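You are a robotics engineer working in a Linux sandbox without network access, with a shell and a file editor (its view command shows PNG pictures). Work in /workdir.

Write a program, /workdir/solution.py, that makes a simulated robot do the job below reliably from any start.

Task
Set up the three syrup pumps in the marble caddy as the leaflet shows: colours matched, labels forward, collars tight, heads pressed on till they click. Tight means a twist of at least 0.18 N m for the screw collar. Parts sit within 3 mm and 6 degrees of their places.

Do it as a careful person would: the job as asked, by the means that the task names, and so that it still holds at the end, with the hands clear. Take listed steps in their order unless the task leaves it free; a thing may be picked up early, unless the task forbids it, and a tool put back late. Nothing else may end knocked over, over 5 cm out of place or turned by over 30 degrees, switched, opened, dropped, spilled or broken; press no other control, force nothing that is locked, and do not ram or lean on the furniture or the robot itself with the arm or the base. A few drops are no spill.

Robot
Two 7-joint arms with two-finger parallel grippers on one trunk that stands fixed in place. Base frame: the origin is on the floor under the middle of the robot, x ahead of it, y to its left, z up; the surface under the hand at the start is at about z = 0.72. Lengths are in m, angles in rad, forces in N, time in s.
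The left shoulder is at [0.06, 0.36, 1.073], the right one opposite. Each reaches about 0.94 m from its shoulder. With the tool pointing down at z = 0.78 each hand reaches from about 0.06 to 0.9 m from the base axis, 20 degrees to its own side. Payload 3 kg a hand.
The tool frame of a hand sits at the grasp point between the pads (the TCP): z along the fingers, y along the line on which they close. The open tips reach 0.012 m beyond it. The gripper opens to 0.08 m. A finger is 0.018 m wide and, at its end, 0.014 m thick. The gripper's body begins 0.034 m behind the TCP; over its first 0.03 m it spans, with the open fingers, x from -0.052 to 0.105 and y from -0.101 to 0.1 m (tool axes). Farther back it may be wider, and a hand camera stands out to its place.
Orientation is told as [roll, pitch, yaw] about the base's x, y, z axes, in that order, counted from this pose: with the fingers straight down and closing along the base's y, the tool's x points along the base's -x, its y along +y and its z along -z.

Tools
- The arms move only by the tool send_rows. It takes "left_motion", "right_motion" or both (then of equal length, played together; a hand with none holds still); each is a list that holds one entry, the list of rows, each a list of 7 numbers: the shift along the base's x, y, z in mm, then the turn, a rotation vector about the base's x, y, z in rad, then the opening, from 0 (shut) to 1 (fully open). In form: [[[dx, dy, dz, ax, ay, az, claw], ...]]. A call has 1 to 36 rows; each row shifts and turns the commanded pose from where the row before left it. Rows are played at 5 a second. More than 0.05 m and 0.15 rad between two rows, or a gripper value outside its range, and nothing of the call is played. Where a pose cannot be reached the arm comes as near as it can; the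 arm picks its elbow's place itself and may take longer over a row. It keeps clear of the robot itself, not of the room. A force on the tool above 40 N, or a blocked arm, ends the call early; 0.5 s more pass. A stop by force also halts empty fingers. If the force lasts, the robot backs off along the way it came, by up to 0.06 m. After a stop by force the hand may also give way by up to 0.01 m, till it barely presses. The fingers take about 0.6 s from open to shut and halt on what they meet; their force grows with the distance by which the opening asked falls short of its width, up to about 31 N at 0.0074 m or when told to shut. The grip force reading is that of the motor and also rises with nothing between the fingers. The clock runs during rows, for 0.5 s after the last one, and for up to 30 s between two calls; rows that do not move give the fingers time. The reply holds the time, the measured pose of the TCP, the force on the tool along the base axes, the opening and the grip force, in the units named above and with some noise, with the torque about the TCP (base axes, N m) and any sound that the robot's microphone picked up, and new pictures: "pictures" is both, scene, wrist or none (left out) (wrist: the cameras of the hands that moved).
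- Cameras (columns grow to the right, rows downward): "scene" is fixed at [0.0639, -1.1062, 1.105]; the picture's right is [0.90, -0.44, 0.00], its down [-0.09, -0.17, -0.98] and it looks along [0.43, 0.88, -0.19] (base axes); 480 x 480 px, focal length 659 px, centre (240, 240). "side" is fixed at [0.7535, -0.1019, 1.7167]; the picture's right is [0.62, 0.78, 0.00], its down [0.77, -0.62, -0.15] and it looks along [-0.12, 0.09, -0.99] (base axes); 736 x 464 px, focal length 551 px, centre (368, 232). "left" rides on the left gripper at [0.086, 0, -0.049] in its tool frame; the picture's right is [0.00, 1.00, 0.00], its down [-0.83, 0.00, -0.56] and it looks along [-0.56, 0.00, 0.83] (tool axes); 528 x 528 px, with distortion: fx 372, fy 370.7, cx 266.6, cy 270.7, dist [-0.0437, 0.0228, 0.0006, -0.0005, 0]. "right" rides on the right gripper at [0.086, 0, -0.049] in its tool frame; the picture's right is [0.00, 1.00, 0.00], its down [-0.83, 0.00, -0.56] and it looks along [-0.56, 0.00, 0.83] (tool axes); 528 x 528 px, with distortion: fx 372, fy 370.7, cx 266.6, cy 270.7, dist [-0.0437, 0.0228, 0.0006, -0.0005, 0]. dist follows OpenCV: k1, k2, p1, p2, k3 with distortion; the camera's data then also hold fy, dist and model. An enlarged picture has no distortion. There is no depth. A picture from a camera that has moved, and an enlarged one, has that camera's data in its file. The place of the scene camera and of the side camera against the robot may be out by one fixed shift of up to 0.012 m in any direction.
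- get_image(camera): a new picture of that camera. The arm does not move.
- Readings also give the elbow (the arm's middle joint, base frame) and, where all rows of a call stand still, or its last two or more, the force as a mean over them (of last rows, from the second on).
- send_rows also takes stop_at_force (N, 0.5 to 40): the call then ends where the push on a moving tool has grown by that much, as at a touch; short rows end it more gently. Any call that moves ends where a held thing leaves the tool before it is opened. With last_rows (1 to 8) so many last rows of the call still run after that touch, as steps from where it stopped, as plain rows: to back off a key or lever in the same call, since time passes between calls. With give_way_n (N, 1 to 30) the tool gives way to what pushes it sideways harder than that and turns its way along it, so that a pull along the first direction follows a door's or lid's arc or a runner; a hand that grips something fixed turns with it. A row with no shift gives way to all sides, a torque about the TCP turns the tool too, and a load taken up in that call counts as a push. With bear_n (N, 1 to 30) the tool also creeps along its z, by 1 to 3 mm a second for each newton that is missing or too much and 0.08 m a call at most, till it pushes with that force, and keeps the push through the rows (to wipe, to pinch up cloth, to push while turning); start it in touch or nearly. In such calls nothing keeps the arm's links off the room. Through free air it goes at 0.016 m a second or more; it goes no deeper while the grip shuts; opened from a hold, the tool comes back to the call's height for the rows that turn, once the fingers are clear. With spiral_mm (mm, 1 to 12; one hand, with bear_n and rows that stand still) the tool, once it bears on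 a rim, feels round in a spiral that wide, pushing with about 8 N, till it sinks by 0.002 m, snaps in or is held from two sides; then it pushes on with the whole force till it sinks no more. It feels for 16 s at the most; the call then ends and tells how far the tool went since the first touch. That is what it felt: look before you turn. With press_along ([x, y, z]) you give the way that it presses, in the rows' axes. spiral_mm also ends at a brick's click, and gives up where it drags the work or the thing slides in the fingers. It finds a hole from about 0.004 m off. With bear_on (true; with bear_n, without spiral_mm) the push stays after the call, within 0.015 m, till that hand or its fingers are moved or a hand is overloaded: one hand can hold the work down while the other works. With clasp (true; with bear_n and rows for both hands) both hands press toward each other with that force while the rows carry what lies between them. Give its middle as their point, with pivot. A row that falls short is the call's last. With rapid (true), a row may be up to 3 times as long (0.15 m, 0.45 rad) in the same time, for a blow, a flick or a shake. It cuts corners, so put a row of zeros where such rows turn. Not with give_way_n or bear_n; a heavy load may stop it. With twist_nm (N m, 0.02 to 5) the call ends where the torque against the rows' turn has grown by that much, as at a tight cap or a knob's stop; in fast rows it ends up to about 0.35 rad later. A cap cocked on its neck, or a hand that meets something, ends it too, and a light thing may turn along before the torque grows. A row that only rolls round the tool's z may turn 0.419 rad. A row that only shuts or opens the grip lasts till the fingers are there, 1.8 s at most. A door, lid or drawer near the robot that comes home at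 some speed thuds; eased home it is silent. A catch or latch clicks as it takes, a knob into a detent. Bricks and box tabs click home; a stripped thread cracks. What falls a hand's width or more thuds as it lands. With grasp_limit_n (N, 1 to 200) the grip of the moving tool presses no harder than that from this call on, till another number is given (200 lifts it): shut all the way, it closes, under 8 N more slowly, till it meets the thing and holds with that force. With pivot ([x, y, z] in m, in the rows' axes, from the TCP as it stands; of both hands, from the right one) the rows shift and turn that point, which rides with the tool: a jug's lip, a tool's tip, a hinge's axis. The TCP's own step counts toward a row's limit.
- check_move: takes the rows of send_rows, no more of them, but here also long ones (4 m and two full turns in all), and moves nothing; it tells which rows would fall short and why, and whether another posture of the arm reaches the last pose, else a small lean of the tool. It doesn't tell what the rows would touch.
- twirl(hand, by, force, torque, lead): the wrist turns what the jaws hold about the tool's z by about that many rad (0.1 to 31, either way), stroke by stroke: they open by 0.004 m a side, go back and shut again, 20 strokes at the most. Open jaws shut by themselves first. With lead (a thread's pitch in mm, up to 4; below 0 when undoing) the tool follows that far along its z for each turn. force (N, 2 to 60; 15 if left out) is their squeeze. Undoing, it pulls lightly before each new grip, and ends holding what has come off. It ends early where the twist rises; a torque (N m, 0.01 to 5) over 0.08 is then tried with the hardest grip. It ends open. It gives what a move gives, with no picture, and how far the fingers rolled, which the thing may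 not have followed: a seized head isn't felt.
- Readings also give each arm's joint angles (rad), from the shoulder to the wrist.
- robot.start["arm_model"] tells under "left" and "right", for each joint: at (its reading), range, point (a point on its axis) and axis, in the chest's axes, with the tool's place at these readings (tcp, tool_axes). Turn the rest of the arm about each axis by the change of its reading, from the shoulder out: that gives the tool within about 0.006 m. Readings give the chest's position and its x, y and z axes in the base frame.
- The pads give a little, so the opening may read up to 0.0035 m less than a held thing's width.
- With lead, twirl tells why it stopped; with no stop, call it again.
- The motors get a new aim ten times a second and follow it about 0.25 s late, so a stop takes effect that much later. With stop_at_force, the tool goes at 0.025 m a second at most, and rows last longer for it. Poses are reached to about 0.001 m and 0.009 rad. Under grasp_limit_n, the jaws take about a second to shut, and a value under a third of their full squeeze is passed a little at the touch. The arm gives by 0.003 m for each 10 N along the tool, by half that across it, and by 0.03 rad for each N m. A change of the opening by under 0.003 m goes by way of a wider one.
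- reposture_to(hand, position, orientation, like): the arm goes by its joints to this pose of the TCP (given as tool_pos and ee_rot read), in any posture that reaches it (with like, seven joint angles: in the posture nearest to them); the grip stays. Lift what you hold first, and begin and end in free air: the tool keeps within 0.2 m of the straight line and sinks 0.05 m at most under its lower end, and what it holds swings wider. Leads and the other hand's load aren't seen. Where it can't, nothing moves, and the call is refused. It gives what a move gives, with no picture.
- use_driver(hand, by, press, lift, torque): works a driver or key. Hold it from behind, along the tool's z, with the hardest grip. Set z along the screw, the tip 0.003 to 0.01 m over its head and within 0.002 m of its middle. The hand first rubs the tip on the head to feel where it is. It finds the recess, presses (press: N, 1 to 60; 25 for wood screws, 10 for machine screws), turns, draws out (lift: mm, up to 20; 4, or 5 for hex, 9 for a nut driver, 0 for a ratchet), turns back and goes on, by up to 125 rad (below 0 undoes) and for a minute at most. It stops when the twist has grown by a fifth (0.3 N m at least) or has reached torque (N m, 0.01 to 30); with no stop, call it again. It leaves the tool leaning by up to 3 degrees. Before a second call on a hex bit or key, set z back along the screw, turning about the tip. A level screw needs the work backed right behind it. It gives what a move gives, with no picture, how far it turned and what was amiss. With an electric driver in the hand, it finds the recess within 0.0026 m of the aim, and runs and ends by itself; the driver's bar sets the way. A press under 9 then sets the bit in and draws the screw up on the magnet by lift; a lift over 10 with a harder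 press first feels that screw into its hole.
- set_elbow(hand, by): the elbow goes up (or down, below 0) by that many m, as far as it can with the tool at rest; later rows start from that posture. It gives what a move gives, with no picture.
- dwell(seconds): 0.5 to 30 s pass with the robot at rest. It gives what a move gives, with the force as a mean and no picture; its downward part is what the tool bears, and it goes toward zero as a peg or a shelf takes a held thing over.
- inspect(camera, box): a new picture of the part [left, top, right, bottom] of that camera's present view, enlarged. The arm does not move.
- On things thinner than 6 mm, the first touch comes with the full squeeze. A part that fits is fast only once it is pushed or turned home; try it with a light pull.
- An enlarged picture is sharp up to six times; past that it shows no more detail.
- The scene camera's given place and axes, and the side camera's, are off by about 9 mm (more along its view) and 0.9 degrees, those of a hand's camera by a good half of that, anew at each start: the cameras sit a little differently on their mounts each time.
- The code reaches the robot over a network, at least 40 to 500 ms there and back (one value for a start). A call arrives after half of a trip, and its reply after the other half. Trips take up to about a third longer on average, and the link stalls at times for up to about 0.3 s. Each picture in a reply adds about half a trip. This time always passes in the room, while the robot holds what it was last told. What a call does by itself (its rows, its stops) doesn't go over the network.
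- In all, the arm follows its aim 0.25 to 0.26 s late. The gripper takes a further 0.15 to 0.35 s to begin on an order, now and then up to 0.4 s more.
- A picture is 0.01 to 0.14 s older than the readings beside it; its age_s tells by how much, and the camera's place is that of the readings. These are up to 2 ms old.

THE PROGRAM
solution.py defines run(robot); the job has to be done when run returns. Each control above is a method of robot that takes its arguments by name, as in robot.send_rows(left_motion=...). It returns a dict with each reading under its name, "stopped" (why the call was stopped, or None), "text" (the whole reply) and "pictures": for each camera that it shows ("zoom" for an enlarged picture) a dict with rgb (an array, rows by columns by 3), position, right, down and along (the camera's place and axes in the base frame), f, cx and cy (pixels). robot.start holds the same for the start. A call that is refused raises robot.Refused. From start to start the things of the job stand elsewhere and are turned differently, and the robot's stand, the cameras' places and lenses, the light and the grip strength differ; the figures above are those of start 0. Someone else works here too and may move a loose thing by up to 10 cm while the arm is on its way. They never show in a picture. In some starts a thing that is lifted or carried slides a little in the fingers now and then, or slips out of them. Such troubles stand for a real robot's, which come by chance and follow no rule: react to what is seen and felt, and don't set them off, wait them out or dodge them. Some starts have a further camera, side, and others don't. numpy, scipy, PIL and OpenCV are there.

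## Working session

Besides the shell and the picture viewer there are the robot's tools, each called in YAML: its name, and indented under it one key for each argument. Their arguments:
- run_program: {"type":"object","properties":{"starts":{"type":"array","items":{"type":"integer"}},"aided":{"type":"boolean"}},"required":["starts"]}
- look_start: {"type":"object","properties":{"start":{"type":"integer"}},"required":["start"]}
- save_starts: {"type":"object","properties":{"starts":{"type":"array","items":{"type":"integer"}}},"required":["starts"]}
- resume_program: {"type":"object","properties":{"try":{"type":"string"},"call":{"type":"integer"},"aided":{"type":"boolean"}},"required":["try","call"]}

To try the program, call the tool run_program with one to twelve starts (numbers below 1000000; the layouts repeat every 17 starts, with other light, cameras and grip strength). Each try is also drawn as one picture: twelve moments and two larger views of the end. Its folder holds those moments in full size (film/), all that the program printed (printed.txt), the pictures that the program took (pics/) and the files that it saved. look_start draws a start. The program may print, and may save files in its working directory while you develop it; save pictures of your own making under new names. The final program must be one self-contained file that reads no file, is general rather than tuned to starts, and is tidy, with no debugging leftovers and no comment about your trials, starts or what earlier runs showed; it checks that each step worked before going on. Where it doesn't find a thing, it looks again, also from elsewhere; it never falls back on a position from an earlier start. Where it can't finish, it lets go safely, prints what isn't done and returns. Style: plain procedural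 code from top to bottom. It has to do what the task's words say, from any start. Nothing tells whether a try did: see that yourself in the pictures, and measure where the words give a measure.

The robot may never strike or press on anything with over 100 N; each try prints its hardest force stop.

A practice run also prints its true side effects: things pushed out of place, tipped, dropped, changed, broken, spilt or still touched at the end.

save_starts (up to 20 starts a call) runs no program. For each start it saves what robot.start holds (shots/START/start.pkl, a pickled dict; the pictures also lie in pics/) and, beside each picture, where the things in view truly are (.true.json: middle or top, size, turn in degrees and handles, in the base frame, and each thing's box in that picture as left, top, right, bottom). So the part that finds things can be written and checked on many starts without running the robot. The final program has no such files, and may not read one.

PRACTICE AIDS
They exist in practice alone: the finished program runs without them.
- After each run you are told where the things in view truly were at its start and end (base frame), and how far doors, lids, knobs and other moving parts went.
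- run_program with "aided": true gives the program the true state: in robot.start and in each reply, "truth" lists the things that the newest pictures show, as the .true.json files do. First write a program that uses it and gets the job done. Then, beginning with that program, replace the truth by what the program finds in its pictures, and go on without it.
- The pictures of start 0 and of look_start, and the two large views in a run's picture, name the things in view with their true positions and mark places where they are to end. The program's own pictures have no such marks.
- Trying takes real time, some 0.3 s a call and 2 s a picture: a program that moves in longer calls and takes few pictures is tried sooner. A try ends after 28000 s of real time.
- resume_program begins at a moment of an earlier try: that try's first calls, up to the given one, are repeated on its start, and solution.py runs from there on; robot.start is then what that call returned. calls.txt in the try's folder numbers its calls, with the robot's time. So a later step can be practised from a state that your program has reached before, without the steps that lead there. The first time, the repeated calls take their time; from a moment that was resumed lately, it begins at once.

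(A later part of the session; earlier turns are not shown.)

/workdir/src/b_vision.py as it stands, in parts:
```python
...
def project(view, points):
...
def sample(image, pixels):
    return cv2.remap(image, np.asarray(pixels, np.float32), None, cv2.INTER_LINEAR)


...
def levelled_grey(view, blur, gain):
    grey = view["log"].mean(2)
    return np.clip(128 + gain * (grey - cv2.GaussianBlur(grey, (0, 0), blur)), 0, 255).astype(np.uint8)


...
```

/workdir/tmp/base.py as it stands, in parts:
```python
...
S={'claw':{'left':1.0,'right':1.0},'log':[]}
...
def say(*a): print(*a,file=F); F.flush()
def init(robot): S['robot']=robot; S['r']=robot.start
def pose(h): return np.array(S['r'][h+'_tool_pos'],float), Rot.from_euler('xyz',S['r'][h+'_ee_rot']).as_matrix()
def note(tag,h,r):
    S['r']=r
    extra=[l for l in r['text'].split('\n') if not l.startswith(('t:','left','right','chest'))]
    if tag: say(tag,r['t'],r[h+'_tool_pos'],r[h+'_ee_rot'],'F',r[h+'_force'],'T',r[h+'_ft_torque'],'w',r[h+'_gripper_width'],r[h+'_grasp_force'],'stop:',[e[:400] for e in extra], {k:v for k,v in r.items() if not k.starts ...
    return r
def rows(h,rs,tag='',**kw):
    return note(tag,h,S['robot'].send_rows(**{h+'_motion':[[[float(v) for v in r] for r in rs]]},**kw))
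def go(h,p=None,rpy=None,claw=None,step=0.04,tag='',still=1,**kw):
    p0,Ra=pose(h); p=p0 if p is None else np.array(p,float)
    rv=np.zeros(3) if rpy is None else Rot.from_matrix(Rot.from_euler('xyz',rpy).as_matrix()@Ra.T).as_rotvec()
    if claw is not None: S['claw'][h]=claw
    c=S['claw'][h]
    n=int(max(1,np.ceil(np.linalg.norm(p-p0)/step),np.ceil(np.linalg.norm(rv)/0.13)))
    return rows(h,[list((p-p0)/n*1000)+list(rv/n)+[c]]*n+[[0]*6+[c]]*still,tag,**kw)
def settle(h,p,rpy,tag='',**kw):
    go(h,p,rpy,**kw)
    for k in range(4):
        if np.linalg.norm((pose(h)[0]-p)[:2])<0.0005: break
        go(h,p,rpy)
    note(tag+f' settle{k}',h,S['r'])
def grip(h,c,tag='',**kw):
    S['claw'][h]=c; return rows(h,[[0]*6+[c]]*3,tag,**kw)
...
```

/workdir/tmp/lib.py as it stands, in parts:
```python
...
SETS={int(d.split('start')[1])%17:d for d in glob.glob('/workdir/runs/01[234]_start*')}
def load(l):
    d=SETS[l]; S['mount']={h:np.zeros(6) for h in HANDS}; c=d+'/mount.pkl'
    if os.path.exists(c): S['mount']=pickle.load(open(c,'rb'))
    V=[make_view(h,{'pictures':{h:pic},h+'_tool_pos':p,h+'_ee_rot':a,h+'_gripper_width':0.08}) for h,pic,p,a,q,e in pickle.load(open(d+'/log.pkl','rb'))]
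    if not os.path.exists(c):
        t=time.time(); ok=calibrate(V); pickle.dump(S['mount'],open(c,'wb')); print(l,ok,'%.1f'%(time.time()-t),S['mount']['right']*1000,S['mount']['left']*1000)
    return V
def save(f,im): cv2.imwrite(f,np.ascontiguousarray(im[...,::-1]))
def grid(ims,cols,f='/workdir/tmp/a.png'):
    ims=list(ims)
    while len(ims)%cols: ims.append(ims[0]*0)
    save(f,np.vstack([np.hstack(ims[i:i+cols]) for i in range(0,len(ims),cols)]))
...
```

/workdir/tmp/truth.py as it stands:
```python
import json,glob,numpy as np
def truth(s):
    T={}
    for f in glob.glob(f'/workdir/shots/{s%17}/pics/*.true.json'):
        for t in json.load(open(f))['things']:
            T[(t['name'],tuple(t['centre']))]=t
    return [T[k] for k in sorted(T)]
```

View /workdir/tmp/a.png

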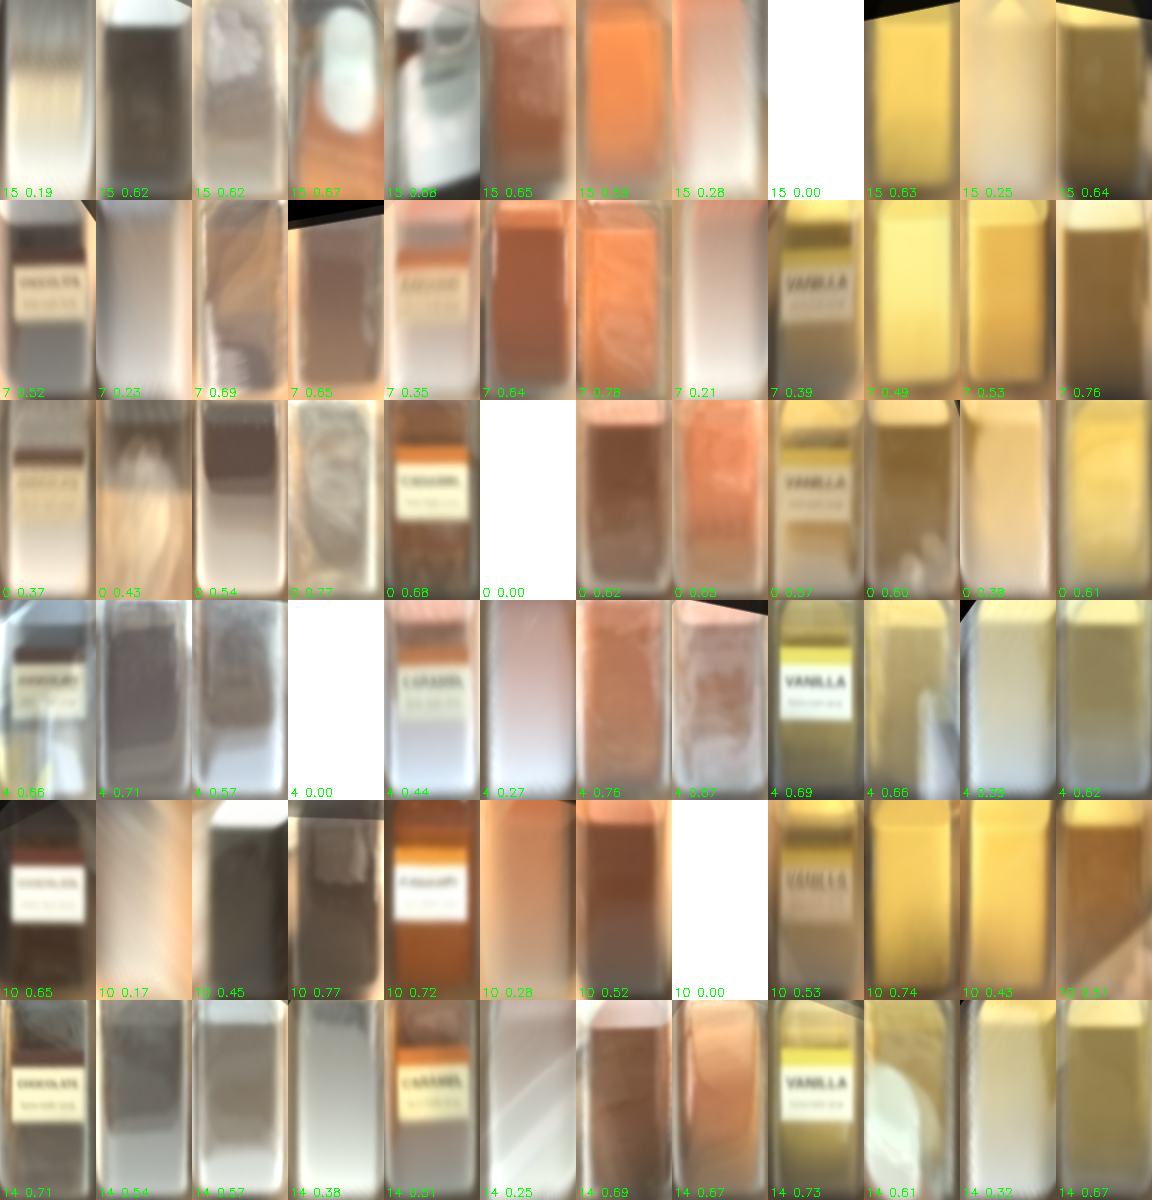

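```bash
cd /workdir && cat >> src/b_vision.py <<'EOF'


def depth_map(first, second):
    """Depths from two neighbouring views, for an ideal camera at the first one's place."""
    right = second["p"] - first["p"]
    base = np.linalg.norm(right)
    down = np.cross(first["R"][:, 2], right / base)
    down /= np.linalg.norm(down)
    axes = np.column_stack([right / base, down, np.cross(right / base, down)])
    rays = np.dstack(np.meshgrid(np.arange(-264, 264) / 372, np.arange(-264, 264) / 372) + (np.ones((528, 528)),)) @ axes.T
    images, masks = [], []
    for view in (first, second):
        pixels = project(view, view["p"] + rays)
        masks.append(cv2.erode(sample(view["mask"], pixels), np.ones((15, 15), np.uint8)))
        images.append(np.pad(sample(levelled_grey(view, 12, 200), pixels), ((0, 0), (96, 0)), constant_values=128))
    matcher = cv2.StereoSGBM_create(0, 96, 5, 200, 1600, 1, 31, 12, 60, 1, cv2.STEREO_SGBM_MODE_SGBM_3WAY)
    shift = matcher.compute(*images)[:, 96:] / 16
    partner = np.dstack(np.meshgrid(np.arange(528.0), np.arange(528.0)))
    partner[..., 0] -= shift
    detail = cv2.blur(abs(cv2.Sobel(images[0][:, 96:], cv2.CV_32F, 1, 0)), (3, 3))
    good = (shift > 8) & (masks[0] > 0) & (sample(masks[1], partner) > 0) & (detail > 12)
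    return first["p"], axes, rays, np.where(good, 372 * base / np.maximum(shift, 1), np.nan)


def raised_points(views, table):
    """Points above the table that several pairs of views agree on."""
    maps, found = [depth_map(*pair) for pair in zip(views[::2], views[1::2])], []
    for origin, _, rays, depth in maps:
        points = (origin + rays * depth[..., None])[::2, ::2].reshape(-1, 3)
        points = points[(points[:, 2] > table + 0.012) & (points[:, 2] < table + 0.33) & (points[:, 0] > 0.2)]
        agree, through = np.zeros(len(points)), np.zeros(len(points))
        for other_origin, axes, _, other_depth in maps:
            local = (points - other_origin) @ axes
            pixels = np.clip(np.rint(local[:, :2] / np.maximum(local[:, 2:], 0.01) * 372 + 264), 0, 527).astype(int)
            beyond = other_depth[pixels[:, 1], pixels[:, 0]] - local[:, 2]
            agree += abs(beyond) < 0.006
            through += beyond > 0.02
        found.append(points[(agree >= 2) & (agree > through)])
    found = np.vstack(found)
    cells, counts = np.unique(np.rint(found / 0.006), axis=0, return_counts=True)
    return cells[counts >= 3] * 0.006
EOF
cd tmp; cat > t8.py <<'EOF'
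from lib import *
def topmap(P,k=2):
    H=np.zeros((140,200)); ij=np.rint((P[:,:2]-[0.3,-0.65])/0.006).astype(int); ok=(ij>=0).all(1)&(ij<H.shape).all(1)
    np.maximum.at(H,tuple(ij[ok].T),P[ok,2]-0.72); im=cv2.applyColorMap(np.clip(H/0.25*255,0,255).astype(np.uint8),cv2.COLORMAP_TURBO)[...,::-1].copy(); im[H==0]=255
    return cv2.resize(im[::-1,::-1],None,fx=k,fy=k,interpolation=cv2.INTER_NEAREST)
if __name__=='__main__':
  ims=[]
  for l in map(int,sys.argv[1:]):
    V=load(l); t=time.time(); P=raised_points(V,0.72); print(l,len(P),time.time()-t); np.save(SETS[l]+'/cloud.npy',P); ims.append(topmap(P,4))
  grid(ims,2)
EOF
python3 t8.py 0 8 3 10
```

```text
0 13068 6.3015666007995605
8 12592 5.836206436157227
3 11173 5.180750846862793
10 11203 6.289946556091309
```

View /workdir/tmp/a.png

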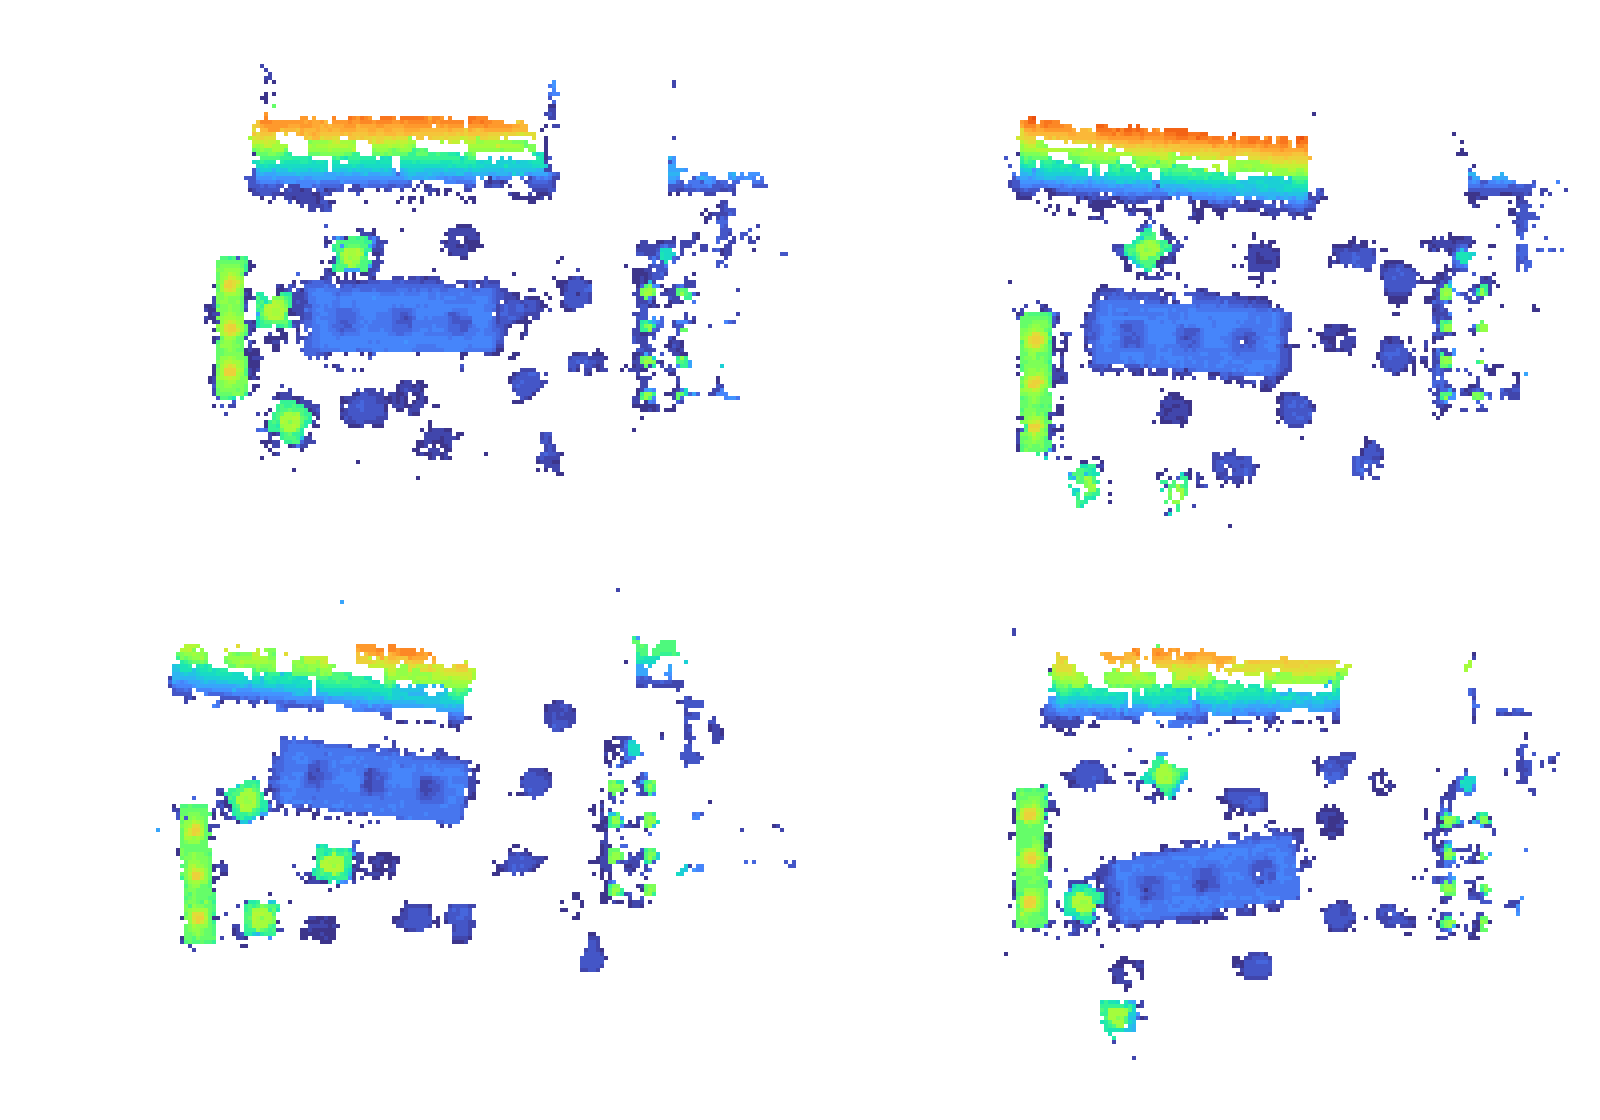

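```bash
cd /workdir && cat tmp/base.py > solution.py && cat >> solution.py <<'EOF'
def run(robot):
    init(robot); h='right'; S['claw'][h]=0
    note('start',h,S['r'])
    r=rows(h,[[0]*6+[0]]*3,'spiral',bear_n=8,spiral_mm=3,press_along=[0,0,-1])
    p,R=pose(h); c=p.copy(); yaw0=S['r'][h+'_ee_rot'][2]
    say(S['r'][h+'_joint angles'])
    def brief(tag):
        r=S['r']; say(tag,np.round((np.array(r[h+'_tool_pos'])-c)*1000,1),'yaw',r[h+'_ee_rot'][2],'F',r[h+'_force'],'Tz',r[h+'_ft_torque'][2],'w',r[h+'_gripper_width'],r[h+'_grasp_force'],r['stopped'],r.get('heard'))
    done=0
    for k in range(9):
        grip(h,0.56); go(h,[c[0],c[1],c[2]-0.003*done/6.283],[0,0,0.9]); settle(h,np.array([c[0],c[1],c[2]-0.003*done/6.283]),[0,0,0.9]); grip(h,0,grasp_limit_n=15); brief('grip')
        r=rows(h,[[0,0,-3*0.14/6.283,0,0,-0.14,0]]*13,twist_nm=0.08); done+=0.9-r[h+'_ee_rot'][2]; brief('turn %.2f'%done)
        if r['stopped']: break
    for lim in (15,15,25,200):
        grip(h,0.56); go(h,None,[0,0,0.9]); grip(h,0,grasp_limit_n=lim); brief('regrip %d'%lim)
        for j in range(6):
            rows(h,[[0,0,0,0,0,-0.06,0]]+[[0]*6+[0]]*2); brief('  step')
    rows(h,[[0,0,0,0,0,-0.1,0]]*10); brief('long')
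EOF
```

```text
(no output)
```

resume_program:
  try: "006_start0"
  call: 113

```text
start 0: the program ran to its end; ended at 325 s after 84 calls; force stops 0; side effects: syrups caramel collar is still touched; picture: runs/015_start0/film.png
truly, at the start (base frame, m): marble syrup caddy middle [0.655, -0.055, 0.737], turned -90.0 degrees; square chocolate bottle middle [0.67, 0.138, 0.784], turned 92.0 degrees; brown neck ring middle [0.467, -0.108, 0.724], turned -105.0 degrees; syrup pump middle [0.58, 0.203, 0.801], turned -90.0 degrees; square caramel bottle middle [0.754, 0.022, 0.784], turned 0.0 degrees; orange neck ring middle [0.54, -0.068, 0.724], turned -141.0 degrees; syrup pump middle [0.645, 0.203, 0.801], turned -90.0 degrees; square vanilla bottle middle [0.503, 0.114, 0.784], turned 60.0 degrees; yellow neck ring middle [0.775, -0.147, 0.724], turned 0.0 degrees; syrup pump middle [0.71, 0.203, 0.801], turned -90.0 degrees; screw collar middle [0.697, -0.318, 0.729], turned -134.0 degrees; pump head middle [0.591, -0.331, 0.732], turned 15.0 degrees; screw collar middle [0.561, -0.241, 0.729], turned -19.0 degrees; pump head middle [0.459, -0.273, 0.732], turned 94.0 degrees; screw collar middle [0.522, 0.002, 0.729], turned -136.0 degrees; pump head middle [0.673, -0.231, 0.732], turned 18.0 degrees
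truly, at the end (base frame, m): marble syrup caddy middle [0.655, -0.055, 0.737], turned -90.0 degrees; square chocolate bottle middle [0.67, 0.138, 0.784], turned 92.0 degrees; brown neck ring middle [0.467, -0.108, 0.724], turned -105.0 degrees; syrup pump middle [0.655, -0.14, 0.819], turned -101.0 degrees; square caramel bottle middle [0.754, 0.022, 0.784], turned 0.0 degrees; orange neck ring middle [0.655, -0.139, 0.835], turned -143.0 degrees; syrup pump middle [0.645, 0.203, 0.801], turned -90.0 degrees; square vanilla bottle middle [0.655, -0.14, 0.794], turned -93.0 degrees; yellow neck ring middle [0.775, -0.147, 0.724], turned 0.0 degrees; syrup pump middle [0.71, 0.203, 0.801], turned -90.0 degrees; screw collar middle [0.697, -0.318, 0.729], turned -134.0 degrees; pump head middle [0.591, -0.331, 0.732], turned 15.0 degrees; screw collar middle [0.655, -0.14, 0.853], turned -38.0 degrees; pump head middle [0.459, -0.273, 0.732], turned 94.0 degrees; screw collar middle [0.522, 0.002, 0.729], turned -136.0 degrees; pump head middle [0.673, -0.231, 0.732], turned 18.0 degrees
```

```bash
cd /workdir && cat $(ls -dt runs/*/ | head -1)out.txt | cut -c1-260
```

```text
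start 152.5 [0.6553, -0.1391, 0.8779] [0.0, 0.004, 0.004] F [0.6, 0.5, -0.4] T [-0.04, -0.02, -0.01] w 0.034 18.8 stop: ["stopped in row 13 (right hand): the force on the tool changed by as much as was asked; the commanded pose now lies on the row's line, as f
spiral 159.5 [0.6553, -0.1414, 0.8668] [0.002, 0.004, 0.005] F [-1.4, 1.1, -0.4] T [0.04, 0.01, -0.02] w 0.034 19.4 stop: ['the right tool went since the first touch: [-0.0009, -0.0023, -0.011]', 'stopped in row 3 (right hand): it sank and bears again, or is h
[0.3, 0.524, 0.054, 1.89, -0.037, 0.731, 0.37]
 settle1 166.4 [0.6557, -0.1416, 0.8671] [0.0, -0.007, 0.899] F [-0.3, 0.3, -0.5] T [0.01, -0.04, 0.01] w 0.0443 0.0 stop: [] {}
grip [-0.4  0.4  0.2] yaw 0.901 F [-0.5, -0.5, -0.4] Tz 0.02 w 0.0344 15.2 None None
turn 1.82 [-0.4 -0.2 -0.5] yaw -0.922 F [-0.4, 1.1, 0.7] Tz -0.05 w 0.0344 14.8 None None
 settle0 179.1 [0.6557, -0.1414, 0.8654] [-0.002, 0.003, 0.897] F [0.1, -0.2, -0.1] T [0.03, 0.04, 0.01] w 0.0445 0.1 stop: [] {}
grip [ 0.2  0.1 -1.3] yaw 0.897 F [-0.7, -0.2, 0.1] Tz -0.02 w 0.0341 15.5 None None
turn 3.64 [-0.2  1.  -2.2] yaw -0.921 F [-2.3, -0.4, 2.2] Tz -0.02 w 0.0341 15.4 None None
 settle0 191.8 [0.655, -0.1417, 0.8644] [0.005, 0.002, 0.899] F [0.4, -0.8, -0.4] T [0.01, -0.02, -0.02] w 0.0444 0.0 stop: [] {}
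grip [-0.1 -0.1 -2.4] yaw 0.899 F [-1.0, 0.7, 0.6] Tz 0.02 w 0.0344 14.9 None None
turn 5.46 [ 0.6  0.3 -2.8] yaw -0.921 F [-0.9, 0.9, 0.7] Tz 0.01 w 0.0344 14.1 None None
 settle3 209.2 [0.6554, -0.1406, 0.8644] [-0.002, 0.0, 0.899] F [0.1, 0.9, 0.0] T [-0.02, 0.02, 0.0] w 0.0445 0.1 stop: [] {}
grip [-0.1  0.9 -2.5] yaw 0.899 F [0.2, 0.5, 0.6] Tz -0.02 w 0.0345 14.4 None None
turn 7.28 [ 0.2  0.3 -3.2] yaw -0.92 F [-1.2, 0.3, -0.2] Tz 0.01 w 0.0345 14.0 None None
 settle1 223.2 [0.6551, -0.1412, 0.8629] [0.002, 0.0, 0.901] F [-0.4, 0.2, 0.3] T [0.0, 0.01, 0.0] w 0.0445 0.0 stop: [] {}
grip [-0.3  0.3 -4. ] yaw 0.901 F [0.3, 1.3, 0.3] Tz -0.01 w 0.0339 14.1 None None
turn 9.11 [-0.6  0.7 -4.3] yaw -0.921 F [0.6, 1.8, 2.2] Tz 0.02 w 0.0341 13.5 None None
 settle1 237.2 [0.6549, -0.1412, 0.8622] [-0.002, -0.005, 0.897] F [-0.4, 0.2, 0.7] T [0.02, -0.02, 0.03] w 0.0451 0.0 stop: [] {}
grip [-0.6 -0.1 -4.2] yaw 0.901 F [0.0, -0.2, -0.7] Tz -0.01 w 0.0345 13.5 None None
turn 10.93 [ 0.7 -1.6 -4.4] yaw -0.92 F [-1.7, -0.1, -0.1] Tz 0.0 w 0.0345 13.0 None None
 settle3 254.7 [0.6552, -0.1405, 0.8612] [0.0, -0.001, 0.901] F [-0.6, 0.0, 0.2] T [0.02, -0.01, 0.0] w 0.0444 0.0 stop: [] {}
grip [-0.1  0.9 -5.5] yaw 0.899 F [-1.0, -0.4, -0.1] Tz 0.02 w 0.0346 13.7 None None
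turn 12.73 [-0.6  1.1 -6.1] yaw -0.904 F [-1.4, -0.1, 0.3] Tz 0.02 w 0.0346 14.2 stopped in row 13 (right hand): the torque grew by the amount asked; the commanded pose is now the measured one None
regrip 15 [-0.6  1.1 -5.6] yaw 0.902 F [-0.4, 0.2, -0.3] Tz 0.03 w 0.0341 14.0 None None
  step [-0.7  1.2 -5.6] yaw 0.847 F [-1.4, -0.3, 2.0] Tz 0.12 w 0.0341 13.9 None None
  step [-0.5  1.2 -5.7] yaw 0.787 F [-0.2, 1.0, 2.6] Tz 0.1 w 0.034 14.3 None None
  step [-0.7  1.1 -5.8] yaw 0.728 F [-0.2, -0.4, -0.2] Tz 0.19 w 0.0345 14.5 None None
  step [-0.4  1.4 -5.8] yaw 0.669 F [1.4, 0.5, 0.0] Tz 0.2 w 0.0345 15.4 None None
  step [-0.4  1.4 -5.8] yaw 0.606 F [0.0, -0.3, 0.7] Tz 0.13 w 0.0345 15.5 None None
  step [-0.4  0.8 -5.7] yaw 0.546 F [-1.3, 0.4, 0.5] Tz 0.09 w 0.0344 14.7 None None
regrip 15 [-0.2  1.4 -6.4] yaw 0.897 F [-0.9, 0.4, 0.1] Tz 0.01 w 0.0344 13.5 None None
  step [-0.7  1.  -6.4] yaw 0.843 F [-1.8, -1.0, 1.0] Tz 0.2 w 0.0339 13.2 None None
  step [-0.2  1.3 -6.4] yaw 0.787 F [-2.0, 1.9, -0.8] Tz 0.21 w 0.0339 13.1 None None
  step [-0.1  1.6 -6.5] yaw 0.723 F [0.1, 1.1, 1.8] Tz 0.14 w 0.0346 14.2 None None
  step [-0.4  1.4 -6.5] yaw 0.665 F [-0.6, 0.7, 0.2] Tz 0.19 w 0.0346 14.9 None None
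  step [-0.7  1.2 -6.5] yaw 0.6 F [-2.0, -0.4, 0.3] Tz 0.15 w 0.0346 14.5 None None
  step [-0.4  1.5 -6.5] yaw 0.544 F [0.1, -0.3, 0.1] Tz 0.11 w 0.0346 14.5 None None
regrip 25 [ 0.4  2.4 -6.3] yaw 0.904 F [0.1, 0.4, 0.0] Tz 0.04 w 0.0342 24.1 None None
  step [ 0.   1.9 -6.3] yaw 0.85 F [0.5, 0.5, 2.7] Tz 0.11 w 0.0338 23.8 None None
  step [ 0.1  2.  -6.3] yaw 0.794 F [-1.2, 1.7, 2.1] Tz 0.3 w 0.0338 23.3 None None
  step [-0.4  1.5 -6.4] yaw 0.737 F [-1.4, 0.0, 1.2] Tz 0.4 w 0.0338 24.0 None None
  step [-0.2  1.7 -6.3] yaw 0.672 F [0.0, -0.5, -0.1] Tz 0.29 w 0.0342 24.3 None None
  step [-0.3  1.6 -6.4] yaw 0.612 F [-0.8, 0.6, 0.2] Tz 0.33 w 0.0343 25.4 None None
  step [-0.3  1.6 -6.4] yaw 0.553 F [0.0, 0.1, 0.0] Tz 0.16 w 0.0343 25.1 None None
regrip 200 [-0.8  1.3 -6.6] yaw 0.901 F [0.8, 0.2, -0.2] Tz 0.03 w 0.0342 31.2 None None
  step [-0.5  1.5 -6.6] yaw 0.847 F [1.2, -0.1, 0.2] Tz 0.27 w 0.034 30.6 None None
  step [-0.9  1.  -6.6] yaw 0.786 F [0.2, -1.2, -0.4] Tz 0.28 w 0.034 29.3 None None
  step [-0.8  1.  -6.7] yaw 0.73 F [-1.4, -3.0, 0.7] Tz 0.39 w 0.034 30.6 None None
  step [-0.4  1.4 -6.6] yaw 0.674 F [2.0, -0.2, 1.2] Tz 0.45 w 0.0341 30.0 None None
  step [-0.3  1.4 -6.6] yaw 0.611 F [3.2, 1.8, 0.2] Tz 0.31 w 0.0342 31.0 None None
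  step [-0.5  1.2 -6.7] yaw 0.551 F [-0.3, -0.7, -0.1] Tz 0.29 w 0.0342 31.1 None None
long [ 0.5  1.2 -5.9] yaw -0.45 F [0.0, -1.8, 0.9] Tz 0.37 w 0.0336 30.3 None None
```

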